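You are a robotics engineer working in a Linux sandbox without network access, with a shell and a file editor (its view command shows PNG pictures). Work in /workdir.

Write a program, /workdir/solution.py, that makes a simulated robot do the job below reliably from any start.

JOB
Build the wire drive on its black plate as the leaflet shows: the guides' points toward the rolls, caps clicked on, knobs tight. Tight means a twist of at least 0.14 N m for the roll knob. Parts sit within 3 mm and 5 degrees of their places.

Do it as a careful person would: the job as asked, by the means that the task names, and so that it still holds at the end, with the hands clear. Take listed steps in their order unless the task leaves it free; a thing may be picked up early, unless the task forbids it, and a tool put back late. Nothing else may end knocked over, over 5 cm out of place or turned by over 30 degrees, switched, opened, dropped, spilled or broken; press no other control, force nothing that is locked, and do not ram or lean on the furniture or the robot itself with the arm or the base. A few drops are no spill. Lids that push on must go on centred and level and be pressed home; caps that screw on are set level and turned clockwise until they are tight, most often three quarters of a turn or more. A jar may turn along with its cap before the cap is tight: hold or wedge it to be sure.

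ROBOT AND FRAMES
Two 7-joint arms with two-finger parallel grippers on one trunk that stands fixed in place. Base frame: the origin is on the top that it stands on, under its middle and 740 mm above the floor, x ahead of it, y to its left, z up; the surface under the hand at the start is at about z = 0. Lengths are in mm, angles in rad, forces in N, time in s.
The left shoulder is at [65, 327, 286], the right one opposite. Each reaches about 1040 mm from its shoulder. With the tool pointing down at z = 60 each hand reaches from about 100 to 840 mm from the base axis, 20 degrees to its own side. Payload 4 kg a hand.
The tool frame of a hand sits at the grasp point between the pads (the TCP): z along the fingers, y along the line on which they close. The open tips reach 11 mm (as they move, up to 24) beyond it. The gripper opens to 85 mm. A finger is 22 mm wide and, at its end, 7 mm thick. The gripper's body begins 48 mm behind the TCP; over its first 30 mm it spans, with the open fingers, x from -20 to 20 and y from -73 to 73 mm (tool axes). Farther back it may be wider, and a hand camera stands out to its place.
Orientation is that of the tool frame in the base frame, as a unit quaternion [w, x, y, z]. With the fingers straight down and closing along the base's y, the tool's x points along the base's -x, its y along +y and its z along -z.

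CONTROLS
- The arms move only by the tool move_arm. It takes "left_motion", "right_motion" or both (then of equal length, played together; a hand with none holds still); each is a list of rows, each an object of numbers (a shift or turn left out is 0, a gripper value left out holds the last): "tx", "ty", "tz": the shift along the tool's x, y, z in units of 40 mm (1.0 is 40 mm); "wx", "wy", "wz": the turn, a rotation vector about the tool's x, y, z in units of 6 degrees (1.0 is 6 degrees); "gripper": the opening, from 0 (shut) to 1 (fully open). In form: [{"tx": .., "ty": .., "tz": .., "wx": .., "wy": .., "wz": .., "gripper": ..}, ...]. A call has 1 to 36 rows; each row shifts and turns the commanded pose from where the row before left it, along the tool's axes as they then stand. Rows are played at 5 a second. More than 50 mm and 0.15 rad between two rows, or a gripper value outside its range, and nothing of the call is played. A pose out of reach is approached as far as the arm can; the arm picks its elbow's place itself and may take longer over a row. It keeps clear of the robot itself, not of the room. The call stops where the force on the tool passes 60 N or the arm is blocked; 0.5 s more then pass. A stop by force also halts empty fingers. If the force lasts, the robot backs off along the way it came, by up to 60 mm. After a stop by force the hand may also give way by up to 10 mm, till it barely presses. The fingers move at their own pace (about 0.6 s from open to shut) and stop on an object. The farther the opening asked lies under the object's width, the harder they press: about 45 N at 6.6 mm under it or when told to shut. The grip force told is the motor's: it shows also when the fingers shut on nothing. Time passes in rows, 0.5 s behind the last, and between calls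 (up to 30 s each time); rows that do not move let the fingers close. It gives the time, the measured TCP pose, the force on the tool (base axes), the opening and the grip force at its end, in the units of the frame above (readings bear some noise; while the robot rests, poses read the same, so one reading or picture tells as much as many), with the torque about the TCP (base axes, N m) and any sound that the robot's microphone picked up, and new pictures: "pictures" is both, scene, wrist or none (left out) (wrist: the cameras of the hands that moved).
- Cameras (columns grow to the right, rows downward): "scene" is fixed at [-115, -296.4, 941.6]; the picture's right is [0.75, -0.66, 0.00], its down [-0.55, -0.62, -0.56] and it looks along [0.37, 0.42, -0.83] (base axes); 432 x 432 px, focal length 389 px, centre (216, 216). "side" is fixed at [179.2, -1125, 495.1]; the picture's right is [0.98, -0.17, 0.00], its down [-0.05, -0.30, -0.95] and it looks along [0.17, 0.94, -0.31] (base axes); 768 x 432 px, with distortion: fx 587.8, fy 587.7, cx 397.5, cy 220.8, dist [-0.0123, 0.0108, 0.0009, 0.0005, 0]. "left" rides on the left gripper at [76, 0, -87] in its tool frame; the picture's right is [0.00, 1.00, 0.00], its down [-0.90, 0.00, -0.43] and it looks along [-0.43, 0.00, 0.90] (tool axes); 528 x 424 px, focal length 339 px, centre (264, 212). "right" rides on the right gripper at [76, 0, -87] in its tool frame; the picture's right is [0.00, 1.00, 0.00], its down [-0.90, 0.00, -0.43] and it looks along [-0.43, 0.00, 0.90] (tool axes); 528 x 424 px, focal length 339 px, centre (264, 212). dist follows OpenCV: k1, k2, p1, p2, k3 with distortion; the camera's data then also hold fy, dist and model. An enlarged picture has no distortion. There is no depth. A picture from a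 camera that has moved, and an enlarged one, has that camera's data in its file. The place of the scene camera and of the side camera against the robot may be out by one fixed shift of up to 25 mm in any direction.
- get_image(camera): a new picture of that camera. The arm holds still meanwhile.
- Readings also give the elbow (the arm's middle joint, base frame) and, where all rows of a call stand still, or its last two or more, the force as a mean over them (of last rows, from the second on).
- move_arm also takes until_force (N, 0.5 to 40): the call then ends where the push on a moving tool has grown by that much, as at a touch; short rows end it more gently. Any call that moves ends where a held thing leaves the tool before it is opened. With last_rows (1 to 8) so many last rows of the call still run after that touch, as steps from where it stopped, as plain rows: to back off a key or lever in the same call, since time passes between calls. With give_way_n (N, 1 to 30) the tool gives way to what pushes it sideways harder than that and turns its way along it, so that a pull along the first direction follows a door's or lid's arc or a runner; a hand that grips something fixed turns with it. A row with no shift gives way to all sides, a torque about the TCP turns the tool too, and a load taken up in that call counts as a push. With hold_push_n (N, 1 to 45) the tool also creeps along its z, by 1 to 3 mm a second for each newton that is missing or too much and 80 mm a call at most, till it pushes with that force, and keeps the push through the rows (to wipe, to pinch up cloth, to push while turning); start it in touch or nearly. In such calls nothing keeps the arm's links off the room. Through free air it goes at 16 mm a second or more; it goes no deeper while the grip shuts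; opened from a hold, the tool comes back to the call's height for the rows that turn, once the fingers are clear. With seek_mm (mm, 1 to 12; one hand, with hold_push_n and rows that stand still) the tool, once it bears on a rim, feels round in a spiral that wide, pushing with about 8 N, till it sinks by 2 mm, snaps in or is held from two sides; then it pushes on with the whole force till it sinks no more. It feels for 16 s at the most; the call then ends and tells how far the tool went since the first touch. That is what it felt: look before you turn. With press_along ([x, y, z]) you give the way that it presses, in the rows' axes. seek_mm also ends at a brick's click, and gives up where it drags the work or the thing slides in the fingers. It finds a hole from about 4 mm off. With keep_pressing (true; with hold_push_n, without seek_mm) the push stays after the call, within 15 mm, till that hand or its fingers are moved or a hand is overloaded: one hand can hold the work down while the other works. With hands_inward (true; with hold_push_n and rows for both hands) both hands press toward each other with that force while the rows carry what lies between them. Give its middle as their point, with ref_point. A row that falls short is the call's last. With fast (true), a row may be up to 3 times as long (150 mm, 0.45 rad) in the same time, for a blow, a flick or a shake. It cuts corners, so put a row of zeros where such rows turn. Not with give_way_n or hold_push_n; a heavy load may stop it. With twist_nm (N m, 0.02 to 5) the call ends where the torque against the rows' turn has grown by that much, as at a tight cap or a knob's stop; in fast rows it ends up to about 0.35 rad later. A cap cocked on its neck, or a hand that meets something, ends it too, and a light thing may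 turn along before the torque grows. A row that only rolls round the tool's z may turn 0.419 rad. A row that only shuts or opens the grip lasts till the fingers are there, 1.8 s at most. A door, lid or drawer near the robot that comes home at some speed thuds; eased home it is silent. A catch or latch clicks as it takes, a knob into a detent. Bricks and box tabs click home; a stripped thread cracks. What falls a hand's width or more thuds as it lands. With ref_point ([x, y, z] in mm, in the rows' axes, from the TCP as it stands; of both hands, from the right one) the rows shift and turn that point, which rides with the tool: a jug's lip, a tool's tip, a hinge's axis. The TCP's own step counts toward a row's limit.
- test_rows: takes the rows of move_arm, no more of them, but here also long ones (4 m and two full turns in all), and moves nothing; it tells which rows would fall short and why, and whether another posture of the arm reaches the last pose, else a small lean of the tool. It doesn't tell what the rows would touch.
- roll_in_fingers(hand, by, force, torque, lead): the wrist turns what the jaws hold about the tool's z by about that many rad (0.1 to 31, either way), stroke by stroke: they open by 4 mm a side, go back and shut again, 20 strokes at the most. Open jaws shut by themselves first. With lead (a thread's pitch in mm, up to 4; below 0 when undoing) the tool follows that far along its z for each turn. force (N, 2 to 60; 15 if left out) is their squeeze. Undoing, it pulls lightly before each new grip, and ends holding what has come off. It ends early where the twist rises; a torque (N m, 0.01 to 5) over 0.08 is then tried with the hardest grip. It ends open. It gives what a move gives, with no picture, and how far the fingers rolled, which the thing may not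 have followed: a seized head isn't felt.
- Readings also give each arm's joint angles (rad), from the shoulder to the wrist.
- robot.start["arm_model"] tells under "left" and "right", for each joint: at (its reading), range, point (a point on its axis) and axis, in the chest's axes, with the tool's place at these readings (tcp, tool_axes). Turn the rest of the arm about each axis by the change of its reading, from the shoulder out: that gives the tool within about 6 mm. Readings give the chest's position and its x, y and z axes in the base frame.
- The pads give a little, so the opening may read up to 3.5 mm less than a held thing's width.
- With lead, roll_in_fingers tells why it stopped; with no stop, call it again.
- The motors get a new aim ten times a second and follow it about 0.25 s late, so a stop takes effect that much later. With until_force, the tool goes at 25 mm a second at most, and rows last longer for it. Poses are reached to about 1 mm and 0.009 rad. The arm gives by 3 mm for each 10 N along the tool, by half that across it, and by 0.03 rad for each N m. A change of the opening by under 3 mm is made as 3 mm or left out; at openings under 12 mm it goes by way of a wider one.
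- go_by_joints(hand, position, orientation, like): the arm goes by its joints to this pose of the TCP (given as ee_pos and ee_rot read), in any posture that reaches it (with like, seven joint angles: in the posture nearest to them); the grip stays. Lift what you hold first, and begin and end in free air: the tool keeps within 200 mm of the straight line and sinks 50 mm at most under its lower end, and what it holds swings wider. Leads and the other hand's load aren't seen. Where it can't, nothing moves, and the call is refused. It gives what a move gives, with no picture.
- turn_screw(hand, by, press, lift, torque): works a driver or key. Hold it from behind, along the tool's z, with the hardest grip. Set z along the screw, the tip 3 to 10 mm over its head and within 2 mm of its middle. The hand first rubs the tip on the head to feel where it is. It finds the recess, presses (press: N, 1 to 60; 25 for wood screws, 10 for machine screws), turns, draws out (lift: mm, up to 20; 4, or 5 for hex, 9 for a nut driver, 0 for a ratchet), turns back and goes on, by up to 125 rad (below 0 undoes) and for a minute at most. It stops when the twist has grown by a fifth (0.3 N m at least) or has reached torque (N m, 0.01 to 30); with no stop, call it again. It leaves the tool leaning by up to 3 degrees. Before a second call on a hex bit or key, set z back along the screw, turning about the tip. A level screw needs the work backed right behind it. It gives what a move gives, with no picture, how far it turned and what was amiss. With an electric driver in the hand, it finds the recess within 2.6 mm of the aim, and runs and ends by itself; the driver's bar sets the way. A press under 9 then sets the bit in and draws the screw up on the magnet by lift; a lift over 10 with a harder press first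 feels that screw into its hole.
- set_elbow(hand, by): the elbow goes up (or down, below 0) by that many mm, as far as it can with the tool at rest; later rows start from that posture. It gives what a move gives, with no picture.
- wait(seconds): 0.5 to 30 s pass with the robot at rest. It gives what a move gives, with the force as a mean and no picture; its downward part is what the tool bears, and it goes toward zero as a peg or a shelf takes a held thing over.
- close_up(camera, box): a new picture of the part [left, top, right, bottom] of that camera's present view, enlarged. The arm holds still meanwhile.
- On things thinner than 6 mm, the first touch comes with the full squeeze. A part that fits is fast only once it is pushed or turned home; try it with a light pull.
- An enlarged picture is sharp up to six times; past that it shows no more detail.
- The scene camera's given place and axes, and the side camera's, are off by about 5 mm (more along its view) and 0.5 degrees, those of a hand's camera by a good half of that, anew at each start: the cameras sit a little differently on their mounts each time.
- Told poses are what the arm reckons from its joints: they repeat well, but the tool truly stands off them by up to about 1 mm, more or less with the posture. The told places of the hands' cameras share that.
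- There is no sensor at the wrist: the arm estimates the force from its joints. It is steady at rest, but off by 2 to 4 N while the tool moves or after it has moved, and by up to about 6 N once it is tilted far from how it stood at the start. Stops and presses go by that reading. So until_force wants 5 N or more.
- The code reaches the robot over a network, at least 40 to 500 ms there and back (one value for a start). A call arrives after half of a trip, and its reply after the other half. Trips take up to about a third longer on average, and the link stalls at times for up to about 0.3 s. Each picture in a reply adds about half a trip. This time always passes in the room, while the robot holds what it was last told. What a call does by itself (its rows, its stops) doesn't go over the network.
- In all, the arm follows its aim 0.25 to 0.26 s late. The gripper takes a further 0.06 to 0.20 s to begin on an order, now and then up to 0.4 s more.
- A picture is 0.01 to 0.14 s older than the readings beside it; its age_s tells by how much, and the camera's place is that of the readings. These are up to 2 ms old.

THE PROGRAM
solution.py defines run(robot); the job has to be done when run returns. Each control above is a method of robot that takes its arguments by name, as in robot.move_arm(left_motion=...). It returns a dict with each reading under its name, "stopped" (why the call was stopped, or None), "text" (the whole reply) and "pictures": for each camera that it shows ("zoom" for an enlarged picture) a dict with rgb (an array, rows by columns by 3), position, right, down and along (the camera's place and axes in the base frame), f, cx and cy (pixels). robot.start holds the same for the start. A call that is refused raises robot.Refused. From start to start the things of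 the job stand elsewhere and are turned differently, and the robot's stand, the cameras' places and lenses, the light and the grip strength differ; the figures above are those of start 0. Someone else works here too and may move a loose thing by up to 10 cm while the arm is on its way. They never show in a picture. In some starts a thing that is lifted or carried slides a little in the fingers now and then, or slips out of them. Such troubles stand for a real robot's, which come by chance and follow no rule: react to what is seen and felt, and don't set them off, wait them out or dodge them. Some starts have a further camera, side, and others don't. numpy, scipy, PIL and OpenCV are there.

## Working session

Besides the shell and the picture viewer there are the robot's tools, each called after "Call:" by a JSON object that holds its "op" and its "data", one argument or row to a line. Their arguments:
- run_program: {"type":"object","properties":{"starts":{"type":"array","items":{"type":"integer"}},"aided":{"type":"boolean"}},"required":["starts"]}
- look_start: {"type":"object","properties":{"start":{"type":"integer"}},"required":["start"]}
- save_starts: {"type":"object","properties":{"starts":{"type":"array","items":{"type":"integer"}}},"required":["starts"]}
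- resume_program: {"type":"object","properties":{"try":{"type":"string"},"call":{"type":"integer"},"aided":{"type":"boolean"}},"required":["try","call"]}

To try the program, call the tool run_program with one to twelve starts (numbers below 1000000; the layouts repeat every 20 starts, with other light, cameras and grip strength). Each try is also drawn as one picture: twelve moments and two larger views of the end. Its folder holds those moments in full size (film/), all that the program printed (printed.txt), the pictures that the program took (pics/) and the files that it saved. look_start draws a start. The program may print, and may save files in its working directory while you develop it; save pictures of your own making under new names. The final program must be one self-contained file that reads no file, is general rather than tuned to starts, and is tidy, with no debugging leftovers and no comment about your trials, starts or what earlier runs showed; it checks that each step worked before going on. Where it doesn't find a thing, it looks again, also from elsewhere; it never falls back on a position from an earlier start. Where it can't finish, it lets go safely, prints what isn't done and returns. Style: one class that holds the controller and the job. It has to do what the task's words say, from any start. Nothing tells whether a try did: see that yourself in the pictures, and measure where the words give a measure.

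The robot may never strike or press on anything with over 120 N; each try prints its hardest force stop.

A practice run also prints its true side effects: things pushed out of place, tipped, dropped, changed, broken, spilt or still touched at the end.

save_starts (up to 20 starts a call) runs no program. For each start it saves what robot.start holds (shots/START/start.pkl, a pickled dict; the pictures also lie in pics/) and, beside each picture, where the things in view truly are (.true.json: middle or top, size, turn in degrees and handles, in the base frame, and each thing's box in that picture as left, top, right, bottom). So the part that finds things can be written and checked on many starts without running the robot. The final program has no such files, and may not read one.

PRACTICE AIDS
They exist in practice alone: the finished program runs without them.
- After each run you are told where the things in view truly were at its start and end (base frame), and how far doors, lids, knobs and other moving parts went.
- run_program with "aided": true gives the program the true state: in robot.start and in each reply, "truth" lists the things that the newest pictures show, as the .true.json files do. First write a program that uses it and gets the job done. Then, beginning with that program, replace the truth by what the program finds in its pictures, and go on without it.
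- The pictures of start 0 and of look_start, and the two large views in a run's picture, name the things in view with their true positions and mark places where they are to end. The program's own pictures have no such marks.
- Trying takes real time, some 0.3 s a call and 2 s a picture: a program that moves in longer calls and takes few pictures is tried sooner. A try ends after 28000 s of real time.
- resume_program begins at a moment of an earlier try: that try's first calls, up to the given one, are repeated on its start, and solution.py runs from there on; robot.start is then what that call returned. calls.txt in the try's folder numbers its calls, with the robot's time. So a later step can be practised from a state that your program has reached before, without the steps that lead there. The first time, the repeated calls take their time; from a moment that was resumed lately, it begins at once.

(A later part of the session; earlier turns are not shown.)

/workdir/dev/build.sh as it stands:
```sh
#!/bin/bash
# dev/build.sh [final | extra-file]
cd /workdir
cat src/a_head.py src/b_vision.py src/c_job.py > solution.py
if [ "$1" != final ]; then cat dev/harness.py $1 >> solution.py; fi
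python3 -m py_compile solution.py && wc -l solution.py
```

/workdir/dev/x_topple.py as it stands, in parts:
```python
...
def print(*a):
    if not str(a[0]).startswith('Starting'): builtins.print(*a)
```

```bash
cd /workdir && sed -n '420,$p' src/c_job.py
```

```text
            raise RuntimeError(f"the {grip.hand} hand can't get to the {grip.part.name} that way")

    def pick(self, name, plan):
        """Takes a part of this kind after a close look; if that is in vain, the next look is from another side."""
        self.approach(plan)
        part = plan.part
        if not self.inspect(part):
            self.barred.append((plan.hand, plan.pose))
            raise RuntimeError(f"the {name} isn't where it was seen")
        if part.name != name:
            raise RuntimeError(f"what was taken for a {name} is a {part.name}")
        grip = (not part.rest.tilt and self.grip_on(part, [self.hand])) or self.grip_on(part)
        if grip is None:
            self.barred.append((plan.hand, plan.pose))
            self.note(new_part(name, part.spot, 6.0))
            raise RuntimeError(f"there is no room round the {name}")
        self.grasp(grip)

    def grasp(self, grip):
        """Grips a part that has been measured, and lifts it."""
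        part = grip.part
        self.approach(grip)
        self.forget(part)
        if not self.glide(grip.pose, until_force=12):
            self.barred.append((grip.hand, grip.pose))
        else:
            self.set_opening(0)
            if -3.5 < self.opening() - grip.width < 2:
                (at, axes), (tilt, twist) = self.tool(), attitude(part, grip.pose.yaw)
                foot = (on_axis(part, 0) - at) @ axes * [1, 0, 1]
                self.hold = Hold(part.name, foot, wrapped(self.pose().lean - tilt), twist, self.opening())
        if not self.hold:
            self.set_opening(grip.opening)
        self.glide(raised(grip.pose, HOVER))
        if not self.hold:
            raise RuntimeError(f"the fingers missed the {part.name}")
        self.check_hold()

    def look_round(self):
        """Looks over the table round the hand, from as high as it comes on the spot."""
        at = self.pose().at
        poses = [self.view_pose(at * [1, 1, 0], 340, yaw, 25) for yaw in yaws_for(self.hand, at, 30)]
        poses = [pose for pose in poses if ease(self.hand, pose) > 20 and self.room([pose], self.opening()) > 25]
        if poses and self.travel(min(poses, key=lambda pose: abs(pose.yaw - self.pose().yaw))):
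            self.look()

    def search_plate(self, name):
        """Looks on and round the plate for a part that may have fallen there."""
        self.set_opening(85)
        views = self.circle_plate()
        for view in views:
            view.fingers |= shadow_of(view, *(cylinder_corners(*cylinder) for cylinder in self.fittings()))
        spot = find_on_plate(views, name, self.plate)
        if spot is not None:
            self.note(new_part(name, spot, 2.0))

    def search(self, name):
        """Looks over the table again, the second time afresh, until a part of this kind can be gripped."""
        self.sought = name
        for afresh in (False, True):
            if afresh:
                self.loose, self.duds = [], []
                self.search_plate(name)
            for spots, hand in itertools.product(SCANS, sorted(SIDES, key=lambda hand: hand != self.hand)):
                for x, y, yaw in spots:
                    self.use(hand)
                    self.scan(x, SIDES[hand] * y, SIDES[hand] * yaw)
                    if grip := self.best_grip(name):
                        return grip
        self.barred = []
        return self.best_grip(name)

    # ---- carrying

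    def check_hold(self):
        """Fails if the opening shows that the part has left the fingers."""
        if abs(self.opening() - self.hold.width) > 4:
            name = self.hold.name
            self.release()
            raise RuntimeError(f"the {name} slipped out of the fingers")

    def carry(self, pose, height):
        """Brings the held part to this height over a pose."""
        arrived = self.travel(raised(pose, height))
        self.check_hold()
        if not arrived:
            self.barred.append((self.hand, pose))
            raise RuntimeError(f"the hand can't get there with the {self.hold.name}")

    def measure_hold(self, view):
        """Finds where the part sits in the fingers now; tells whether it showed clearly."""
        hold, (at, axes), upright = self.hold, self.tool(), tool_axes(0, 0)
        radius, height = KINDS[hold.name].body[-1]
        middle = hold.foot + 0.6 * height * tool_axes(0, hold.lean)[2]
        span = 2 * radius + 24 + height * abs(np.sin(np.radians(hold.lean)))
        close = reframed(self.zoom(view, at + axes @ middle, span), at, axes @ upright)
        pose, share = measure_held(close, hold.name, np.r_[upright @ hold.foot, hold.twist, 0, -hold.lean])
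        if share > 0.5:
            self.hold = hold._replace(foot=upright @ pose[:3], lean=-pose[5], twist=pose[3])
        return share > 0.5

    def release(self):
        self.set_opening(self.hold.width + 8)
        self.hold = None

    def free_spot(self):
        """The nearest spot for the held part, and the pose, where the hand can take it again even if it topples."""
        hold, now = self.hold, self.pose()
        spots = np.array([(x, y, 0.0) for x in range(140, 540, 20) for y in range(-480, 500, 20)])
        spots = spots[self.distances(spots + 5 * UP) > KINDS[hold.name].reach + 28]
        spots = spots[self.distances(spots + 100 * UP) > 75]
        spots = spots[abs(np.linalg.norm((spots - SHOULDER[self.hand])[:, :2], axis=1) - 445) < 155]
        costs = np.linalg.norm(spots - now.at, axis=1)
        for _, failed in self.barred:
            costs += 500 * (np.linalg.norm((spots - failed.at)[:, :2], axis=1) < 45)
        ways = [(cost + abs(yaw - now.yaw), spot, yaw) for cost, spot in zip(costs, spots)
                for yaw in yaws_for(self.hand, spot, 30)]
        for _, spot, yaw in sorted(ways, key=lambda way: way[0]):
            pose = landing_pose(hold, spot, yaw)
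            retake = grip_pose(spot, hold.width, yaw, np.clip(3 * (pose.lean - hold.lean), -30, 46))
            cramped = abs(pose.lean) > 40 and np.linalg.norm(wrist_of(self.hand, pose)) < 400
            if not cramped and min(self.slack(self.hand, pose), self.slack(self.hand, retake)) > 25:
                over = raised(pose, HOVER)
                if self.room([pose, over, retake], hold.width + 8) > 8 and self.way_to(over):
                    return spot, pose
        raise RuntimeError(f"there is no free spot for the {hold.name}")

    def put_down(self):
        """Stands the held part on the table."""
        spot, pose = self.free_spot()
        self.carry(pose, HOVER)
        self.measure_hold(self.look())
        spot, pose = self.free_spot()
        self.carry(pose, HOVER)
        self.glide(raised(pose, 25))
        self.glide(raised(pose, -14), until_force=6)
        self.loose.append(new_part(self.hold.name, spot, 3 + abs(self.hold.lean - pose.lean) / 4))
        self.release()
        self.glide(raised(pose, HOVER))

    # ---- fitting

    def seats(self, place):
        """The hand's poses that have the held part home in its place, the best one first."""
        foot, period = placed(self.plate, place.foot), KINDS[place.kind].period
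        first = self.plate[3] + (place.facing - self.hold.twist if period else 0)
        options = []
        for yaw in yaws_for(self.hand, foot, period or 15, first):
            pose = carry_pose(self.hold, foot, yaw)
            slack = self.slack(self.hand, pose)
            room = self.room([raised(pose, z) for z in (0, 10, 25)], self.hold.width + 8)
            if slack > 0 and room > 0:
                options.append((min(room, 5) + min(slack, 80) / 20 - abs(yaw - self.pose().yaw) / 150, pose))
        return [pose for _, pose in sorted(options, key=lambda option: -option[0])]

    def locate_plate(self, view):
        """The plate's frame as this very view has it."""
        state, share = fit_edges([view], plate_edges, self.plate, [1, 1, 0, 0.3], (2, 1.2, 0.9), 0.2)
        return state[:4] if share > 0.35 else self.plate

    def line_up(self, place):
        """Brings the held part over its place and looks at both; gives the hand's pose for home."""
        seats = self.seats(place)
        if not seats:
            raise RuntimeError(f"the hand can't reach the place of the {place.name}")
        self.carry(seats[0], 58 - place.foot[2])
        view = self.look()
        if not self.measure_hold(view) or abs(self.hold.lean) > UPRIGHT:
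            raise RuntimeError(f"the {place.kind} sits askew in the fingers")
        plate, yaw = self.locate_plate(view), seats[0].yaw
        if KINDS[place.kind].period:
            yaw += wrapped(plate[3] + place.facing - self.hold.twist - yaw, KINDS[place.kind].period)
        return carry_pose(self.hold, placed(plate, place.foot), yaw)

    def push_home(self, home, place):
        """Lowers the part gently, helps it where it sticks and presses it down; tells whether it went in."""
        entry = place.entry - place.foot[2]
        down = home.at[2] + 4 + (THREAD if place.kind == "knob" else 0)
        for gap in (8, 3):
            self.glide(raised(home, entry + gap))
        self.check_hold()
        self.sounds = ""
        self.creep(home, entry + 3, -1)
        if self.pose().at[2] > down:
            self.play([{"tz": 0}] * 4, hold_push_n=8, seek_mm=2.5)
        if self.pose().at[2] > down:
            self.rock()
        if self.pose().at[2] < down:
            self.play([{"tz": 0}] * 8, hold_push_n={"cap": 18, "knob": 6}.get(place.kind, 12))
        self.check_hold()
        return self.pose().at[2] < down

    def rock(self):
        """Rocks the part to and fro about its middle under a light push, which frees it where it has wedged."""
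        middle = self.hold.foot + KINDS[self.hold.name].body[-1][1] / 2 * tool_axes(0, self.hold.lean)[2]
        rows = [{"wy": 0.2 * way} for way in [1] * 6 + [-1] * 12 + [1] * 6 + [0] * 3]
        self.play(rows, hold_push_n=8, ref_point=middle.tolist())

    def click_on(self):
        """Presses the cap harder if it hasn't clicked yet; tells whether it is fast, by ear or by a light pull."""
        if "snap" not in self.sounds:
            self.play([{"tz": 0}] * 8, hold_push_n=36)
        return "snap" in self.sounds or not self.creep(self.pose(), 0, 6)

    def roll(self, way):
        """Turns the knob one way until that ends by itself; gives the turns made, or 0 if there was no end."""
        turns = 0.0
        for _ in range(6):
            self.reading = self.robot.roll_in_fingers(hand=self.hand, by=25 * way, torque=TIGHT, lead=PITCH * way)
            turns += abs(self.reading.get("fingers rolled", 0)) / (2 * np.pi)
            if self.reading["stopped"]:
                return turns
        return 0.0

    def screw_down(self):
        """Tells whether the knob came tight at the end of its thread; if not, it is taken off again."""
        if self.roll(1) * PITCH > 0.75 * THREAD:
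            return True
        self.roll(-1)
        return False

    def confirm(self, place):
        """Tells whether the part is seen home in its place, from where the hand is or else from another side."""
        foot, (radius, height) = placed(self.plate, place.foot), KINDS[place.kind].body[-1]
        others = [Pose(foot + 100 * UP, self.pose().yaw + turn, 0.0) for turn in (70, -70, 140, -140)]
        for pose in [None] + [pose for pose in others if ease(self.hand, pose) > 0][:2]:
            if pose is None or self.travel(pose):
                close = self.zoom(self.look(), foot + 0.6 * height * UP, 2 * radius + 30)
                seen, share = measure_at_home(close, place.kind, foot, self.plate[3] + place.facing)
                if share > 0.6 and np.linalg.norm(seen[:3] - foot) < 2.5:
                    return True
        return False

    def fit(self, place):
        """Puts the held part into its place."""
        home = self.line_up(place)
        fasten = {"cap": self.click_on, "knob": self.screw_down}.get(place.kind)
        self.unsettled = place
        went_in = self.push_home(home, place) and (fasten is None or fasten())
        if went_in:
            self.release()
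        self.glide(self.pose()._replace(at=home.at + (62 - place.foot[2]) * UP))
        if not went_in:
            self.check_hold()
            raise RuntimeError(f"the {place.kind} doesn't go in")
        if fasten is None and not self.confirm(place):
            raise RuntimeError(f"the {place.kind} doesn't sit as it should")
        self.built.append(place)
        self.unsettled = None

    def clear(self, place):
        """Feels for a part that was left on this place, and puts it back on the table."""
        part = new_part(place.kind, placed(self.plate, place.foot), 3.0, self.plate[3] + place.facing)
        for _ in range(3):
            if grip := self.grip_on(part, [self.hand]):
                with suppress(RuntimeError):
                    self.grasp(grip)
            if self.hold:
                self.put_down()
                return

    def recover(self, name):
        """Clears up after a step that failed: the part goes back on the table, or is looked for."""
        place, self.unsettled, self.sought = self.unsettled, None, name
        if not self.glide(lifted(self.hand, self.pose(), 165)):
            self.park()
        if self.hold:
            self.put_down()
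            self.barred.append((self.hand, raised(self.pose(), -HOVER)))  # the next grip is from another side
        else:
            self.look_round()
        if place:
            self.clear(place)
        wanted = sum(other.kind == name and other not in self.built for other in PLACES)
        if sum(part.name == name for part in self.loose) < wanted:
            self.search_plate(name)

    def install(self, place):
        """Fetches and fits one part, starting over where something goes wrong; tells whether it is in."""
        self.sought = None
        for _ in range(20):
            try:
                if not self.hold:
                    grip = self.best_grip(place.kind) or self.search(place.kind)
                    if grip is None:
                        print(f"No {place.kind} is to be seen within reach.")
                        return False
                    self.pick(place.kind, grip)
                if abs(self.hold.lean) > UPRIGHT:
                    self.sought = place.kind
                    self.put_down()
                else:
                    self.fit(place)
                    return True
            except (RuntimeError, self.robot.Refused) as trouble:
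                print(f"Starting over with the {place.name}: {trouble}.")
                with suppress(RuntimeError, self.robot.Refused):
                    self.recover(place.kind)
        return False

    def build(self):
        """Does the whole job, and ends with both hands empty and parked."""
        try:
            self.survey()
            for place in PLACES:
                if not self.install(place):
                    break
        except (RuntimeError, self.robot.Refused) as trouble:
            print(f"Stopped: {trouble}.")
        if self.hold:
            self.glide(raised(self.pose(), -self.pose().at[2]), until_force=6)
            self.release()
        if len(self.built) < len(PLACES):
            print("Not fitted:", ", ".join(place.name for place in PLACES if place not in self.built))
        self.park()


def run(robot):
    WireDriveBuilder(robot).build()
```

```bash
cd /workdir && dev/build.sh final && awk 'length>120' solution.py | wc -l && grep -n "open(\|imwrite\|pickle\|truth\|print(" solution.py; cat > /tmp/unused.py <<'E'
import ast,re
s=open('/workdir/solution.py').read()
t=ast.parse(s)
names=set()
for n in ast.walk(t):
    if isinstance(n,(ast.FunctionDef,ast.ClassDef)): names.add(n.name)
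for n in t.body:
    if isinstance(n,ast.Assign):
        for x in n.targets:
            for y in ast.walk(x):
                if isinstance(y,ast.Name): names.add(y.id)
    if isinstance(n,(ast.Import,ast.ImportFrom)):
        for a in n.names: names.add(a.asname or a.name)
for k in sorted(names):
    if len(re.findall(r'\b'+re.escape(k)+r'\b',s))<2: print('unused',k)
E
python3 /tmp/unused.py
```

```text
1632 solution.py
0
1599:                        print(f"No {place.kind} is to be seen within reach.")
1609:                print(f"Starting over with the {place.name}: {trouble}.")
1622:            print(f"Stopped: {trouble}.")
1627:            print("Not fitted:", ", ".join(place.name for place in PLACES if place not in self.built))
unused __init__
unused run
```

Call:
{"op": "run_program", "data": {
  "starts": [135,136,137,138,139,140,141,142,143,144,145,146]
}}

```text
start 135: the program ran to its end; ended at 1590 s after 537 calls; force stops 0; side effects: none; picture: runs/046_start135/film.png
truly, at the start (base frame, mm): drive gear middle [558.0, 266.0, 12.0], turned 29.0 degrees; roll gear middle [251.0, 97.0, 12.0], turned -49.0 degrees; grooved feed roll middle [261.0, -215.0, 7.0], turned -36.0 degrees; roll gear middle [437.0, 423.0, 12.0], turned -89.0 degrees; grooved feed roll middle [189.0, -299.0, 7.0], turned -97.0 degrees; roll gear middle [220.0, 427.0, 12.0], turned 53.0 degrees; plain feed roll middle [187.0, -61.0, 7.0], turned -17.0 degrees; roll gear middle [232.0, 16.0, 12.0], turned 163.0 degrees; plain feed roll middle [377.0, -213.0, 7.0], turned -40.0 degrees; inlet wire guide middle [381.0, 172.0, 21.0], turned 58.0 degrees; middle wire guide middle [307.0, 160.0, 21.0], turned 114.0 degrees; outlet wire guide middle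 [337.0, 239.0, 21.0], turned 161.0 degrees; roll knob middle [197.0, -196.0, 14.0], turned -162.0 degrees; roll knob middle [482.0, -265.0, 14.0], turned -98.0 degrees; axle cap middle [213.0, -425.0, 8.0], turned -34.0 degrees; axle cap middle [352.0, -355.0, 8.0], turned -37.0 degrees
truly, at the end (base frame, mm): drive gear middle [342.0, -10.0, 62.0], turned 0.0 degrees; roll gear middle [374.0, -45.0, 62.0], turned 37.0 degrees; grooved feed roll middle [374.0, 25.0, 67.0], turned 146.0 degrees; roll gear middle [415.0, 25.0, 62.0], turned -44.0 degrees; grooved feed roll middle [374.0, -45.0, 67.0], turned -80.0 degrees; plain feed roll middle [415.0, -45.0, 67.0], turned -78.0 degrees; roll gear middle [374.0, 25.0, 62.0], turned 164.0 degrees; plain feed roll middle [415.0, 25.0, 67.0], turned -40.0 degrees; inlet wire guide middle [394.0, 63.0, 71.0], turned -90.0 degrees; middle wire guide middle [394.0, -10.0, 71.0], turned -90.0 degrees; outlet wire guide middle [394.0, -83.0, 71.0], turned 90.0 degrees; roll knob middle [374.0, -45.0, 88.0], turned 76.0 degrees; roll knob middle [373.0, 25.0, 88.0], turned -67.0 degrees; axle cap middle [342.0, -10.0, 82.0], turned -34.0 degrees; axle cap middle [415.0, -45.0, 82.0], turned -38.0 degrees; axle cap middle [414.0, 25.0, 82.0], turned -17.0 degrees
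Starting over with the left knob: the knob slipped out of the fingers.
Starting over with the right knob: the knob isn't where it was seen.
Starting over with the right knob: the fingers missed the knob.
Starting over with the right knob: the fingers missed the knob.
Starting over with the right knob: the fingers missed the knob.
Starting over with the right knob: the fingers missed the knob.
Starting over with the right knob: the fingers missed the knob.
Starting over with the right knob: the fingers missed the knob.

start 136: the program ran to its end; ended at 1111 s after 417 calls; force stops 0; side effects: none; picture: runs/046_start136/film.png
truly, at the start (base frame, mm): drive gear middle [542.0, 196.0, 12.0], turned 145.0 degrees; roll gear middle [410.0, 218.0, 12.0], turned 42.0 degrees; grooved feed roll middle [130.0, -144.0, 7.0], turned -120.0 degrees; roll gear middle [186.0, 47.0, 12.0], turned 163.0 degrees; grooved feed roll middle [271.0, -306.0, 7.0], turned 15.0 degrees; roll gear middle [486.0, 297.0, 12.0], turned 84.0 degrees; plain feed roll middle [214.0, -121.0, 7.0], turned -175.0 degrees; roll gear middle [346.0, 387.0, 12.0], turned -98.0 degrees; plain feed roll middle [420.0, -247.0, 7.0], turned -85.0 degrees; inlet wire guide middle [280.0, 421.0, 21.0], turned 49.0 degrees; middle wire guide middle [372.0, 316.0, 21.0], turned 56.0 degrees; outlet wire guide middle [609.0, 295.0, 21.0], turned 18.0 degrees; roll knob middle [491.0, -200.0, 14.0], turned 142.0 degrees; roll knob middle [486.0, -119.0, 14.0], turned -49.0 degrees; axle cap middle [269.0, -201.0, 8.0], turned -54.0 degrees; axle cap middle [220.0, -376.0, 8.0], turned 134.0 degrees
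truly, at the end (base frame, mm): drive gear middle [342.0, -10.0, 62.0], turned -179.0 degrees; roll gear middle [373.0, -45.0, 62.0], turned 72.0 degrees; grooved feed roll middle [374.0, 24.0, 67.0], turned -59.0 degrees; roll gear middle [374.0, 25.0, 62.0], turned 163.0 degrees; grooved feed roll middle [373.0, -44.0, 67.0], turned 167.0 degrees; roll gear middle [414.0, 25.0, 62.0], turned 130.0 degrees; plain feed roll middle [414.0, 25.0, 67.0], turned -144.0 degrees; roll gear middle [414.0, -45.0, 62.0], turned -98.0 degrees; plain feed roll middle [414.0, -46.0, 67.0], turned 19.0 degrees; inlet wire guide middle [394.0, 63.0, 71.0], turned -90.0 degrees; middle wire guide middle [394.0, -10.0, 71.0], turned 90.0 degrees; outlet wire guide middle [394.0, -83.0, 71.0], turned 91.0 degrees; roll knob middle [373.0, -45.0, 88.0], turned -169.0 degrees; roll knob middle [373.0, 25.0, 88.0], turned -46.0 degrees; axle cap middle [414.0, -45.0, 82.0], turned 7.0 degrees; axle cap middle [342.0, -10.0, 82.0], turned 135.0 degrees

start 137: the program ran to its end; ended at 1329 s after 433 calls; force stops 0; side effects: none; picture: runs/046_start137/film.png
truly, at the start (base frame, mm): drive gear middle [143.0, 166.0, 12.0], turned 69.0 degrees; roll gear middle [409.0, 38.0, 12.0], turned -170.0 degrees; grooved feed roll middle [191.0, -187.0, 7.0], turned 166.0 degrees; roll gear middle [156.0, 326.0, 12.0], turned 62.0 degrees; grooved feed roll middle [133.0, 17.0, 7.0], turned -111.0 degrees; roll gear middle [370.0, 295.0, 12.0], turned -46.0 degrees; plain feed roll middle [157.0, -448.0, 7.0], turned 103.0 degrees; roll gear middle [345.0, 207.0, 12.0], turned 91.0 degrees; plain feed roll middle [136.0, -117.0, 7.0], turned -28.0 degrees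; inlet wire guide middle [251.0, 245.0, 21.0], turned 87.0 degrees; middle wire guide middle [184.0, 92.0, 21.0], turned 69.0 degrees; outlet wire guide middle [291.0, 376.0, 21.0], turned 8.0 degrees; roll knob middle [476.0, -296.0, 14.0], turned 17.0 degrees; roll knob middle [393.0, -76.0, 14.0], turned 169.0 degrees; axle cap middle [261.0, -237.0, 8.0], turned 83.0 degrees; axle cap middle [333.0, -473.0, 8.0], turned 74.0 degrees
truly, at the end (base frame, mm): drive gear middle [242.0, -10.0, 62.0], turned 90.0 degrees; roll gear middle [274.0, -45.0, 62.0], turned 161.0 degrees; grooved feed roll middle [274.0, -45.0, 66.0], turned 167.0 degrees; roll gear middle [314.0, -45.0, 62.0], turned 77.0 degrees; grooved feed roll middle [273.0, 25.0, 67.0], turned -79.0 degrees; roll gear middle [314.0, 25.0, 62.0], turned -75.0 degrees; plain feed roll middle [315.0, -46.0, 67.0], turned -178.0 degrees; roll gear middle [273.0, 25.0, 62.0], turned 136.0 degrees; plain feed roll middle [314.0, 25.0, 67.0], turned 33.0 degrees; inlet wire guide middle [294.0, 63.0, 71.0], turned -90.0 degrees; middle wire guide middle [294.0, -10.0, 71.0], turned -90.0 degrees; outlet wire guide middle [294.0, -83.0, 71.0], turned 90.0 degrees; roll knob middle [273.0, -45.0, 88.0], turned 17.0 degrees; roll knob middle [273.0, 25.0, 88.0], turned 171.0 degrees; axle cap middle [314.0, 25.0, 82.0], turned 102.0 degrees; axle cap middle [314.0, -45.0, 82.0], turned 149.0 degrees

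start 138: the program ran to its end; ended at 1251 s after 450 calls; force stops 0; side effects: none; picture: runs/046_start138/film.png
truly, at the start (base frame, mm): drive gear middle [334.0, 112.0, 12.0], turned -137.0 degrees; roll gear middle [396.0, 357.0, 12.0], turned -160.0 degrees; grooved feed roll middle [486.0, -150.0, 7.0], turned 38.0 degrees; roll gear middle [127.0, 85.0, 12.0], turned 0.0 degrees; grooved feed roll middle [154.0, -268.0, 7.0], turned -141.0 degrees; roll gear middle [284.0, 225.0, 12.0], turned -175.0 degrees; plain feed roll middle [199.0, -111.0, 7.0], turned -174.0 degrees; roll gear middle [137.0, 224.0, 12.0], turned 122.0 degrees; plain feed roll middle [397.0, -486.0, 7.0], turned 51.0 degrees; inlet wire guide middle [450.0, 54.0, 21.0], turned -95.0 degrees; middle wire guide middle [483.0, 143.0, 21.0], turned 172.0 degrees; outlet wire guide middle [493.0, -80.0, 21.0], turned 118.0 degrees; roll knob middle [352.0, -297.0, 14.0], turned -113.0 degrees; roll knob middle [148.0, -402.0, 14.0], turned -23.0 degrees; axle cap middle [174.0, -181.0, 8.0], turned -60.0 degrees; axle cap middle [423.0, -334.0, 8.0], turned 96.0 degrees
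truly, at the end (base frame, mm): drive gear middle [342.0, -110.0, 62.0], turned -90.0 degrees; roll gear middle [414.0, -75.0, 62.0], turned 169.0 degrees; grooved feed roll middle [374.0, -144.0, 67.0], turned -98.0 degrees; roll gear middle [373.0, -75.0, 62.0], turned 21.0 degrees; grooved feed roll middle [373.0, -76.0, 67.0], turned -125.0 degrees; roll gear middle [374.0, -145.0, 62.0], turned 155.0 degrees; plain feed roll middle [415.0, -145.0, 67.0], turned 5.0 degrees; roll gear middle [415.0, -145.0, 62.0], turned 122.0 degrees; plain feed roll middle [415.0, -76.0, 67.0], turned 95.0 degrees; inlet wire guide middle [394.0, -37.0, 71.0], turned -90.0 degrees; middle wire guide middle [394.0, -110.0, 71.0], turned -90.0 degrees; outlet wire guide middle [394.0, -183.0, 71.0], turned 90.0 degrees; roll knob middle [373.0, -75.0, 88.0], turned -110.0 degrees; roll knob middle [373.0, -145.0, 88.0], turned -8.0 degrees; axle cap middle [342.0, -110.0, 82.0], turned -29.0 degrees; axle cap middle [414.0, -145.0, 82.0], turned 96.0 degrees
Starting over with the right plain roll: the fingers missed the plain roll.

start 139: the program ran to its end; ended at 1179 s after 417 calls; force stops 0; side effects: none; picture: runs/046_start139/film.png
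truly, at the start (base frame, mm): drive gear middle [376.0, 247.0, 12.0], turned -107.0 degrees; roll gear middle [221.0, 244.0, 12.0], turned -43.0 degrees; grooved feed roll middle [155.0, -129.0, 7.0], turned -33.0 degrees; roll gear middle [253.0, 80.0, 12.0], turned -80.0 degrees; grooved feed roll middle [242.0, -539.0, 7.0], turned 40.0 degrees; roll gear middle [338.0, 63.0, 12.0], turned 85.0 degrees; plain feed roll middle [224.0, -323.0, 7.0], turned 118.0 degrees; roll gear middle [124.0, 89.0, 12.0], turned 40.0 degrees; plain feed roll middle [81.0, -82.0, 7.0], turned 124.0 degrees; inlet wire guide middle [133.0, 11.0, 21.0], turned -5.0 degrees; middle wire guide middle [270.0, 129.0, 21.0], turned 5.0 degrees; outlet wire guide middle [99.0, 188.0, 21.0], turned 80.0 degrees; roll knob middle [153.0, -387.0, 14.0], turned -43.0 degrees; roll knob middle [478.0, -416.0, 14.0], turned -38.0 degrees; axle cap middle [104.0, -204.0, 8.0], turned 25.0 degrees; axle cap middle [302.0, -409.0, 8.0], turned -2.0 degrees
truly, at the end (base frame, mm): drive gear middle [242.0, -110.0, 62.0], turned -90.0 degrees; roll gear middle [315.0, -145.0, 62.0], turned -43.0 degrees; grooved feed roll middle [274.0, -75.0, 67.0], turned -33.0 degrees; roll gear middle [274.0, -75.0, 62.0], turned -77.0 degrees; grooved feed roll middle [274.0, -145.0, 67.0], turned -145.0 degrees; roll gear middle [274.0, -145.0, 62.0], turned 130.0 degrees; plain feed roll middle [315.0, -145.0, 67.0], turned 88.0 degrees; roll gear middle [314.0, -75.0, 62.0], turned 39.0 degrees; plain feed roll middle [314.0, -74.0, 67.0], turned 130.0 degrees; inlet wire guide middle [294.0, -37.0, 71.0], turned -90.0 degrees; middle wire guide middle [294.0, -110.0, 71.0], turned 90.0 degrees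; outlet wire guide middle [294.0, -183.0, 71.0], turned 90.0 degrees; roll knob middle [273.0, -145.0, 88.0], turned -24.0 degrees; roll knob middle [273.0, -75.0, 88.0], turned -21.0 degrees; axle cap middle [314.0, -145.0, 82.0], turned 11.0 degrees; axle cap middle [242.0, -110.0, 82.0], turned 43.0 degrees
Starting over with the left plain roll: the fingers missed the plain roll.

start 140: the program ran to its end; ended at 1121 s after 387 calls; force stops 0; side effects: none; picture: runs/046_start140/film.png
truly, at the start (base frame, mm): drive gear middle [203.0, 44.0, 12.0], turned 70.0 degrees; roll gear middle [382.0, 409.0, 12.0], turned -43.0 degrees; grooved feed roll middle [422.0, -119.0, 7.0], turned 32.0 degrees; roll gear middle [280.0, 546.0, 12.0], turned 132.0 degrees; grooved feed roll middle [114.0, -76.0, 7.0], turned -138.0 degrees; roll gear middle [153.0, 138.0, 12.0], turned 49.0 degrees; plain feed roll middle [553.0, -204.0, 7.0], turned 137.0 degrees; roll gear middle [456.0, 220.0, 12.0], turned 84.0 degrees; plain feed roll middle [139.0, -216.0, 7.0], turned 78.0 degrees; inlet wire guide middle [276.0, 319.0, 21.0], turned 89.0 degrees; middle wire guide middle [554.0, 386.0, 21.0], turned 71.0 degrees; outlet wire guide middle [229.0, 143.0, 21.0], turned -172.0 degrees; roll knob middle [290.0, -129.0, 14.0], turned -48.0 degrees; roll knob middle [410.0, -314.0, 14.0], turned 60.0 degrees; axle cap middle [353.0, -86.0, 8.0], turned -173.0 degrees; axle cap middle [189.0, -40.0, 8.0], turned -24.0 degrees
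truly, at the end (base frame, mm): drive gear middle [342.0, 90.0, 62.0], turned 90.0 degrees; roll gear middle [374.0, 56.0, 62.0], turned -14.0 degrees; grooved feed roll middle [373.0, 126.0, 67.0], turned 60.0 degrees; roll gear middle [414.0, 126.0, 62.0], turned 178.0 degrees; grooved feed roll middle [374.0, 56.0, 67.0], turned -138.0 degrees; roll gear middle [373.0, 126.0, 62.0], turned 93.0 degrees; plain feed roll middle [414.0, 126.0, 67.0], turned -118.0 degrees; roll gear middle [414.0, 55.0, 62.0], turned 68.0 degrees; plain feed roll middle [414.0, 55.0, 67.0], turned -116.0 degrees; inlet wire guide middle [394.0, 163.0, 71.0], turned -90.0 degrees; middle wire guide middle [394.0, 90.0, 71.0], turned 90.0 degrees; outlet wire guide middle [394.0, 17.0, 71.0], turned 90.0 degrees; roll knob middle [373.0, 55.0, 88.0], turned -43.0 degrees; roll knob middle [373.0, 125.0, 88.0], turned 63.0 degrees; axle cap middle [342.0, 90.0, 82.0], turned -173.0 degrees; axle cap middle [414.0, 55.0, 82.0], turned -23.0 degrees

start 141: the program ran to its end; ended at 1148 s after 419 calls; force stops 0; side effects: none; picture: runs/046_start141/film.png
truly, at the start (base frame, mm): drive gear middle [375.0, 172.0, 12.0], turned -26.0 degrees; roll gear middle [156.0, 290.0, 12.0], turned 38.0 degrees; grooved feed roll middle [198.0, -280.0, 7.0], turned -40.0 degrees; roll gear middle [577.0, 263.0, 12.0], turned -74.0 degrees; grooved feed roll middle [460.0, -233.0, 7.0], turned -88.0 degrees; roll gear middle [468.0, 144.0, 12.0], turned -50.0 degrees; plain feed roll middle [510.0, -411.0, 7.0], turned -88.0 degrees; roll gear middle [165.0, -40.0, 12.0], turned -22.0 degrees; plain feed roll middle [394.0, -241.0, 7.0], turned -178.0 degrees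; inlet wire guide middle [220.0, 402.0, 21.0], turned 166.0 degrees; middle wire guide middle [376.0, 397.0, 21.0], turned 77.0 degrees; outlet wire guide middle [267.0, 315.0, 21.0], turned 142.0 degrees; roll knob middle [264.0, 112.0, 14.0], turned 26.0 degrees; roll knob middle [461.0, 71.0, 14.0], turned 100.0 degrees; axle cap middle [303.0, -244.0, 8.0], turned -55.0 degrees; axle cap middle [301.0, -189.0, 8.0], turned -151.0 degrees
truly, at the end (base frame, mm): drive gear middle [342.0, -10.0, 62.0], turned -1.0 degrees; roll gear middle [415.0, -45.0, 62.0], turned 79.0 degrees; grooved feed roll middle [373.0, -44.0, 67.0], turned 64.0 degrees; roll gear middle [415.0, 25.0, 62.0], turned -119.0 degrees; grooved feed roll middle [374.0, 26.0, 67.0], turned -58.0 degrees; roll gear middle [373.0, -45.0, 62.0], turned -81.0 degrees; plain feed roll middle [415.0, -45.0, 67.0], turned -148.0 degrees; roll gear middle [374.0, 26.0, 62.0], turned 7.0 degrees; plain feed roll middle [415.0, 25.0, 67.0], turned 77.0 degrees; inlet wire guide middle [394.0, 63.0, 71.0], turned -90.0 degrees; middle wire guide middle [394.0, -10.0, 71.0], turned 90.0 degrees; outlet wire guide middle [394.0, -83.0, 71.0], turned 90.0 degrees; roll knob middle [373.0, 25.0, 88.0], turned 29.0 degrees; roll knob middle [374.0, -45.0, 88.0], turned 103.0 degrees; axle cap middle [415.0, -45.0, 82.0], turned -25.0 degrees; axle cap middle [342.0, -10.0, 82.0], turned -151.0 degrees

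start 142: the program ran to its end; ended at 1098 s after 399 calls; force stops 0; side effects: none; picture: runs/046_start142/film.png
truly, at the start (base frame, mm): drive gear middle [502.0, 17.0, 12.0], turned -125.0 degrees; roll gear middle [166.0, -52.0, 12.0], turned 129.0 degrees; grooved feed roll middle [284.0, -251.0, 7.0], turned -17.0 degrees; roll gear middle [360.0, 258.0, 12.0], turned 102.0 degrees; grooved feed roll middle [204.0, -322.0, 7.0], turned 21.0 degrees; roll gear middle [330.0, 162.0, 12.0], turned -95.0 degrees; plain feed roll middle [514.0, -134.0, 7.0], turned -179.0 degrees; roll gear middle [510.0, 110.0, 12.0], turned 133.0 degrees; plain feed roll middle [515.0, -389.0, 7.0], turned -53.0 degrees; inlet wire guide middle [562.0, 312.0, 21.0], turned -78.0 degrees; middle wire guide middle [430.0, 93.0, 21.0], turned -171.0 degrees; outlet wire guide middle [282.0, -13.0, 21.0], turned -154.0 degrees; roll knob middle [253.0, -74.0, 14.0], turned -142.0 degrees; roll knob middle [268.0, -318.0, 14.0], turned 89.0 degrees; axle cap middle [220.0, -174.0, 8.0], turned -23.0 degrees; axle cap middle [249.0, -388.0, 8.0], turned 108.0 degrees
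truly, at the end (base frame, mm): drive gear middle [342.0, -110.0, 62.0], turned -90.0 degrees; roll gear middle [414.0, -75.0, 62.0], turned 130.0 degrees; grooved feed roll middle [373.0, -75.0, 67.0], turned 147.0 degrees; roll gear middle [373.0, -145.0, 62.0], turned 103.0 degrees; grooved feed roll middle [373.0, -146.0, 67.0], turned 21.0 degrees; roll gear middle [373.0, -75.0, 62.0], turned -65.0 degrees; plain feed roll middle [414.0, -76.0, 67.0], turned -149.0 degrees; roll gear middle [415.0, -145.0, 62.0], turned 138.0 degrees; plain feed roll middle [415.0, -146.0, 67.0], turned 35.0 degrees; inlet wire guide middle [394.0, -37.0, 71.0], turned -90.0 degrees; middle wire guide middle [394.0, -110.0, 71.0], turned 90.0 degrees; outlet wire guide middle [394.0, -183.0, 71.0], turned 90.0 degrees; roll knob middle [374.0, -75.0, 88.0], turned -138.0 degrees; roll knob middle [374.0, -145.0, 88.0], turned 91.0 degrees; axle cap middle [415.0, -145.0, 82.0], turned -53.0 degrees; axle cap middle [342.0, -110.0, 82.0], turned 93.0 degrees

start 143: the program ran to its end; ended at 1181 s after 408 calls; force stops 0; side effects: none; picture: runs/046_start143/film.png
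truly, at the start (base frame, mm): drive gear middle [282.0, 385.0, 12.0], turned -28.0 degrees; roll gear middle [127.0, 84.0, 12.0], turned -65.0 degrees; grooved feed roll middle [187.0, -85.0, 7.0], turned 138.0 degrees; roll gear middle [282.0, 293.0, 12.0], turned 175.0 degrees; grooved feed roll middle [305.0, -238.0, 7.0], turned -121.0 degrees; roll gear middle [400.0, 398.0, 12.0], turned 40.0 degrees; plain feed roll middle [396.0, -207.0, 7.0], turned 164.0 degrees; roll gear middle [289.0, 528.0, 12.0], turned 120.0 degrees; plain feed roll middle [292.0, -72.0, 7.0], turned -167.0 degrees; inlet wire guide middle [168.0, 235.0, 21.0], turned -52.0 degrees; middle wire guide middle [472.0, 511.0, 21.0], turned 92.0 degrees; outlet wire guide middle [571.0, 435.0, 21.0], turned -35.0 degrees; roll knob middle [545.0, -245.0, 14.0], turned -124.0 degrees; roll knob middle [141.0, -160.0, 14.0], turned 86.0 degrees; axle cap middle [399.0, -43.0, 8.0], turned 24.0 degrees; axle cap middle [302.0, -172.0, 8.0], turned 129.0 degrees
truly, at the end (base frame, mm): drive gear middle [292.0, 90.0, 62.0], turned 0.0 degrees; roll gear middle [364.0, 125.0, 62.0], turned -64.0 degrees; grooved feed roll middle [323.0, 126.0, 67.0], turned -28.0 degrees; roll gear middle [364.0, 55.0, 62.0], turned 177.0 degrees; grooved feed roll middle [323.0, 55.0, 67.0], turned -121.0 degrees; roll gear middle [323.0, 125.0, 62.0], turned 41.0 degrees; plain feed roll middle [364.0, 54.0, 67.0], turned 134.0 degrees; roll gear middle [323.0, 55.0, 62.0], turned 120.0 degrees; plain feed roll middle [364.0, 126.0, 67.0], turned -92.0 degrees; inlet wire guide middle [344.0, 163.0, 71.0], turned -90.0 degrees; middle wire guide middle [344.0, 90.0, 71.0], turned 90.0 degrees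; outlet wire guide middle [344.0, 17.0, 71.0], turned 90.0 degrees; roll knob middle [323.0, 125.0, 88.0], turned -121.0 degrees; roll knob middle [323.0, 55.0, 88.0], turned 133.0 degrees; axle cap middle [292.0, 90.0, 82.0], turned 38.0 degrees; axle cap middle [364.0, 125.0, 82.0], turned 129.0 degrees

start 144: the program ran to its end; ended at 1074 s after 404 calls; force stops 0; side effects: none; picture: runs/046_start144/film.png
truly, at the start (base frame, mm): drive gear middle [310.0, 277.0, 12.0], turned -169.0 degrees; roll gear middle [257.0, -164.0, 12.0], turned 165.0 degrees; grooved feed roll middle [207.0, -246.0, 7.0], turned -31.0 degrees; roll gear middle [266.0, 109.0, 12.0], turned -73.0 degrees; grooved feed roll middle [409.0, -163.0, 7.0], turned -16.0 degrees; roll gear middle [249.0, 42.0, 12.0], turned 160.0 degrees; plain feed roll middle [514.0, -339.0, 7.0], turned -150.0 degrees; roll gear middle [154.0, 302.0, 12.0], turned 78.0 degrees; plain feed roll middle [392.0, -308.0, 7.0], turned -176.0 degrees; inlet wire guide middle [327.0, 142.0, 21.0], turned 60.0 degrees; middle wire guide middle [392.0, 130.0, 21.0], turned 32.0 degrees; outlet wire guide middle [466.0, 33.0, 21.0], turned 96.0 degrees; roll knob middle [276.0, -241.0, 14.0], turned -45.0 degrees; roll knob middle [494.0, -66.0, 14.0], turned -138.0 degrees; axle cap middle [258.0, -344.0, 8.0], turned -97.0 degrees; axle cap middle [449.0, -249.0, 8.0], turned -158.0 degrees
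truly, at the end (base frame, mm): drive gear middle [342.0, -9.0, 62.0], turned -180.0 degrees; roll gear middle [414.0, 25.0, 62.0], turned -165.0 degrees; grooved feed roll middle [373.0, -45.0, 67.0], turned 1.0 degrees; roll gear middle [373.0, -45.0, 62.0], turned -118.0 degrees; grooved feed roll middle [373.0, 25.0, 67.0], turned 44.0 degrees; roll gear middle [373.0, 25.0, 62.0], turned -124.0 degrees; plain feed roll middle [415.0, -46.0, 67.0], turned -149.0 degrees; roll gear middle [415.0, -45.0, 62.0], turned 123.0 degrees; plain feed roll middle [414.0, 25.0, 67.0], turned 63.0 degrees; inlet wire guide middle [394.0, 63.0, 71.0], turned -90.0 degrees; middle wire guide middle [394.0, -10.0, 71.0], turned -90.0 degrees; outlet wire guide middle [394.0, -83.0, 71.0], turned 89.0 degrees; roll knob middle [374.0, -45.0, 88.0], turned -42.0 degrees; roll knob middle [373.0, 25.0, 88.0], turned -120.0 degrees; axle cap middle [342.0, -10.0, 82.0], turned -37.0 degrees; axle cap middle [414.0, 25.0, 82.0], turned -112.0 degrees

start 145: the program ran to its end; ended at 1197 s after 423 calls; force stops 0; side effects: none; picture: runs/046_start145/film.png
truly, at the start (base frame, mm): drive gear middle [110.0, 174.0, 12.0], turned -155.0 degrees; roll gear middle [357.0, 377.0, 12.0], turned 36.0 degrees; grooved feed roll middle [192.0, -128.0, 7.0], turned 19.0 degrees; roll gear middle [360.0, 294.0, 12.0], turned 94.0 degrees; grooved feed roll middle [455.0, -99.0, 7.0], turned -49.0 degrees; roll gear middle [123.0, -38.0, 12.0], turned -91.0 degrees; plain feed roll middle [186.0, 85.0, 7.0], turned -43.0 degrees; roll gear middle [227.0, 401.0, 12.0], turned -161.0 degrees; plain feed roll middle [460.0, -311.0, 7.0], turned 34.0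 degrees; inlet wire guide middle [187.0, 18.0, 21.0], turned 167.0 degrees; middle wire guide middle [572.0, 351.0, 21.0], turned 132.0 degrees; outlet wire guide middle [428.0, 251.0, 21.0], turned 82.0 degrees; roll knob middle [254.0, -272.0, 14.0], turned 94.0 degrees; roll knob middle [432.0, 95.0, 14.0], turned -106.0 degrees; axle cap middle [290.0, -175.0, 8.0], turned -57.0 degrees; axle cap middle [435.0, -192.0, 8.0], turned 18.0 degrees
truly, at the end (base frame, mm): drive gear middle [292.0, -10.0, 62.0], turned -86.0 degrees; roll gear middle [323.0, 25.0, 62.0], turned 37.0 degrees; grooved feed roll middle [324.0, -45.0, 67.0], turned 34.0 degrees; roll gear middle [324.0, -45.0, 62.0], turned 141.0 degrees; grooved feed roll middle [323.0, 25.0, 67.0], turned -79.0 degrees; roll gear middle [364.0, 25.0, 62.0], turned -43.0 degrees; plain feed roll middle [364.0, 24.0, 67.0], turned -57.0 degrees; roll gear middle [364.0, -45.0, 62.0], turned 162.0 degrees; plain feed roll middle [364.0, -45.0, 67.0], turned -11.0 degrees; inlet wire guide middle [344.0, 63.0, 71.0], turned -90.0 degrees; middle wire guide middle [344.0, -10.0, 71.0], turned 90.0 degrees; outlet wire guide middle [344.0, -83.0, 71.0], turned 90.0 degrees; roll knob middle [324.0, -45.0, 88.0], turned 112.0 degrees; roll knob middle [323.0, 25.0, 88.0], turned -104.0 degrees; axle cap middle [364.0, 25.0, 82.0], turned -57.0 degrees; axle cap middle [365.0, -45.0, 82.0], turned 17.0 degrees
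Starting over with the front left gear: the roll gear slipped out of the fingers.
Starting over with the back right gear: the roll gear slipped out of the fingers.

start 146: the program ran to its end; ended at 1084 s after 419 calls; force stops 0; side effects: none; picture: runs/046_start146/film.png
truly, at the start (base frame, mm): drive gear middle [287.0, 297.0, 12.0], turned 134.0 degrees; roll gear middle [142.0, 373.0, 12.0], turned 104.0 degrees; grooved feed roll middle [294.0, -361.0, 7.0], turned -108.0 degrees; roll gear middle [110.0, 58.0, 12.0], turned 19.0 degrees; grooved feed roll middle [182.0, -135.0, 7.0], turned -106.0 degrees; roll gear middle [259.0, 402.0, 12.0], turned 52.0 degrees; plain feed roll middle [136.0, -39.0, 7.0], turned 94.0 degrees; roll gear middle [410.0, 197.0, 12.0], turned -98.0 degrees; plain feed roll middle [223.0, 34.0, 7.0], turned 83.0 degrees; inlet wire guide middle [487.0, 337.0, 21.0], turned 79.0 degrees; middle wire guide middle [319.0, 187.0, 21.0], turned -52.0 degrees; outlet wire guide middle [516.0, 425.0, 21.0], turned -48.0 degrees; roll knob middle [435.0, 137.0, 14.0], turned 50.0 degrees; roll knob middle [363.0, -160.0, 14.0], turned 110.0 degrees; axle cap middle [224.0, -254.0, 8.0], turned -100.0 degrees; axle cap middle [374.0, -239.0, 8.0], turned -97.0 degrees
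truly, at the end (base frame, mm): drive gear middle [292.0, 40.0, 62.0], turned 180.0 degrees; roll gear middle [365.0, 6.0, 62.0], turned 104.0 degrees; grooved feed roll middle [324.0, 5.0, 67.0], turned -33.0 degrees; roll gear middle [324.0, 5.0, 62.0], turned 48.0 degrees; grooved feed roll middle [323.0, 75.0, 67.0], turned -62.0 degrees; roll gear middle [365.0, 75.0, 62.0], turned -15.0 degrees; plain feed roll middle [365.0, 6.0, 67.0], turned 79.0 degrees; roll gear middle [323.0, 75.0, 62.0], turned -89.0 degrees; plain feed roll middle [365.0, 75.0, 67.0], turned -68.0 degrees; inlet wire guide middle [344.0, 113.0, 71.0], turned -90.0 degrees; middle wire guide middle [344.0, 40.0, 71.0], turned 90.0 degrees; outlet wire guide middle [344.0, -33.0, 71.0], turned 89.0 degrees; roll knob middle [323.0, 5.0, 88.0], turned 53.0 degrees; roll knob middle [323.0, 75.0, 88.0], turned 128.0 degrees; axle cap middle [364.0, 75.0, 82.0], turned -40.0 degrees; axle cap middle [292.0, 40.0, 82.0], turned -98.0 degrees
```

```bash
cd /workdir && ls runs/046_start135 runs/046_start135/film | head -40; ls runs/046_start135/pics | wc -l; ls runs/046_start135/pics | tail -70; sed -n '395,540p' runs/046_start135/calls.txt | cut -c1-220
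```

```text
runs/046_start135:
calls.txt
film
film.png
pics
printed.txt
solution.py

runs/046_start135/film:
00_0s.png
01_41s.png
02_99s.png
03_151s.png
04_216s.png
05_337s.png
06_470s.png
07_723s.png
08_851s.png
09_1054s.png
10_1340s.png
11_1590s.png
300
448_right.json
448_right.png
449_zoom.json
449_zoom.png
458_right.json
458_right.png
459_zoom.json
459_zoom.png
466_right.json
466_right.png
467_zoom.json
467_zoom.png
481_right.json
481_right.png
482_zoom.json
482_zoom.png
485_right.json
485_right.png
487_right.json
487_right.png
488_zoom.json
488_zoom.png
498_right.json
498_right.png
500_right.json
500_right.png
501_zoom.json
501_zoom.png
509_right.json
509_right.png
511_right.json
511_right.png
512_zoom.json
512_zoom.png
521_right.json
521_right.png
523_right.json
523_right.png
524_zoom.json
524_zoom.png
532_right.json
532_right.png
534_right.json
534_right.png
535_zoom.json
535_zoom.png
544_right.json
544_right.png
546_right.json
546_right.png
547_zoom.json
547_zoom.png
555_right.json
555_right.png
557_right.json
557_right.png
558_zoom.json
558_zoom.png
566_right.json
566_right.png
567_zoom.json
567_zoom.png
576_right.json
576_right.png
577_zoom.json
577_zoom.png
583_right.json
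583_right.png
584_zoom.json
584_zoom.png
395 820.0 s move_arm
396 821.5 s move_arm
397 827.8 s move_arm
398 828.1 s get_image
399 828.5 s close_up
400 831.0 s set_elbow
401 832.3 s move_arm
402 833.9 s move_arm
403 836.5 s move_arm
404 837.7 s move_arm
405 839.3 s move_arm
406 841.0 s set_elbow
407 844.1 s move_arm
408 844.4 s get_image
409 844.9 s close_up
410 846.6 s move_arm
411 850.5 s move_arm
412 851.9 s move_arm
413 853.5 s move_arm
414 857.1 s move_arm
415 857.4 s get_image
416 857.9 s close_up
417 859.4 s move_arm
418 860.8 s move_arm
419 864.6 s move_arm
420 867.0 s move_arm
421 929.0 s roll_in_fingers
422 1000.8 s roll_in_fingers
423 1051.5 s roll_in_fingers
424 1052.7 s move_arm
425 1054.1 s move_arm
426 1058.3 s move_arm
427 1058.6 s get_image
428 1059.1 s close_up
429 1079.7 s move_arm
430 1082.1 s move_arm
431 1082.4 s get_image
432 1085.0 s move_arm
433 1085.3 s get_image
434 1085.8 s close_up
435 1110.4 s move_arm
436 1114.5 s move_arm
437 1115.9 s move_arm
438 1117.0 s move_arm
439 1118.6 s move_arm
440 1120.2 s move_arm
441 1121.5 s set_elbow
442 1124.7 s move_arm
443 1124.9 s get_image
444 1127.4 s move_arm
445 1127.6 s get_image
446 1128.1 s close_up
447 1148.8 s move_arm
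448 1152.9 s move_arm
449 1154.0 s move_arm
450 1155.7 s move_arm
451 1157.3 s move_arm
452 1158.8 s move_arm
453 1162.0 s move_arm
454 1162.3 s get_image
455 1164.7 s move_arm
456 1165.0 s get_image
457 1165.5 s close_up
458 1187.0 s move_arm
459 1191.0 s move_arm
460 1192.3 s move_arm
461 1193.5 s move_arm
462 1195.1 s move_arm
463 1196.7 s move_arm
464 1199.7 s move_arm
465 1199.9 s get_image
466 1202.3 s move_arm
467 1202.6 s get_image
468 1203.1 s close_up
469 1224.9 s move_arm
470 1228.9 s move_arm
471 1230.1 s move_arm
472 1231.8 s move_arm
473 1233.3 s move_arm
474 1234.9 s move_arm
475 1237.9 s move_arm
476 1238.2 s get_image
477 1240.6 s move_arm
478 1240.8 s get_image
479 1241.4 s close_up
480 1263.5 s move_arm
481 1267.5 s move_arm
482 1268.9 s move_arm
483 1270.6 s move_arm
484 1272.2 s move_arm
485 1273.8 s move_arm
486 1277.0 s move_arm
487 1277.3 s get_image
488 1279.7 s move_arm
489 1280.1 s get_image
490 1280.6 s close_up
491 1302.2 s move_arm
492 1306.2 s move_arm
493 1307.4 s move_arm
494 1309.1 s move_arm
495 1310.6 s move_arm
496 1312.2 s move_arm
497 1315.2 s move_arm
498 1315.5 s get_image
499 1317.9 s move_arm
500 1318.2 s get_image
501 1318.7 s close_up
502 1340.4 s move_arm
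503 1344.4 s move_arm
504 1345.8 s move_arm
505 1347.4 s move_arm
506 1349.2 s set_elbow
507 1353.3 s move_arm
508 1353.6 s get_image
509 1354.2 s close_up
510 1357.1 s set_elbow
511 1358.5 s move_arm
512 1360.1 s move_arm
513 1362.8 s move_arm
514 1364.0 s move_arm
515 1365.8 s move_arm
516 1367.4 s set_elbow
517 1370.7 s move_arm
518 1371.0 s get_image
519 1371.5 s close_up
520 1373.2 s move_arm
521 1377.2 s move_arm
522 1378.4 s move_arm
523 1380.0 s move_arm
524 1384.4 s move_arm
525 1384.7 s get_image
526 1385.2 s close_up
527 1386.7 s move_arm
528 1388.1 s move_arm
529 1392.1 s move_arm
530 1394.5 s move_arm
531 1457.3 s roll_in_fingers
532 1529.2 s roll_in_fingers
533 1579.9 s roll_in_fingers
534 1581.1 s move_arm
535 1582.5 s move_arm
536 1584.7 s move_arm
537 1590.1 s go_by_joints
```

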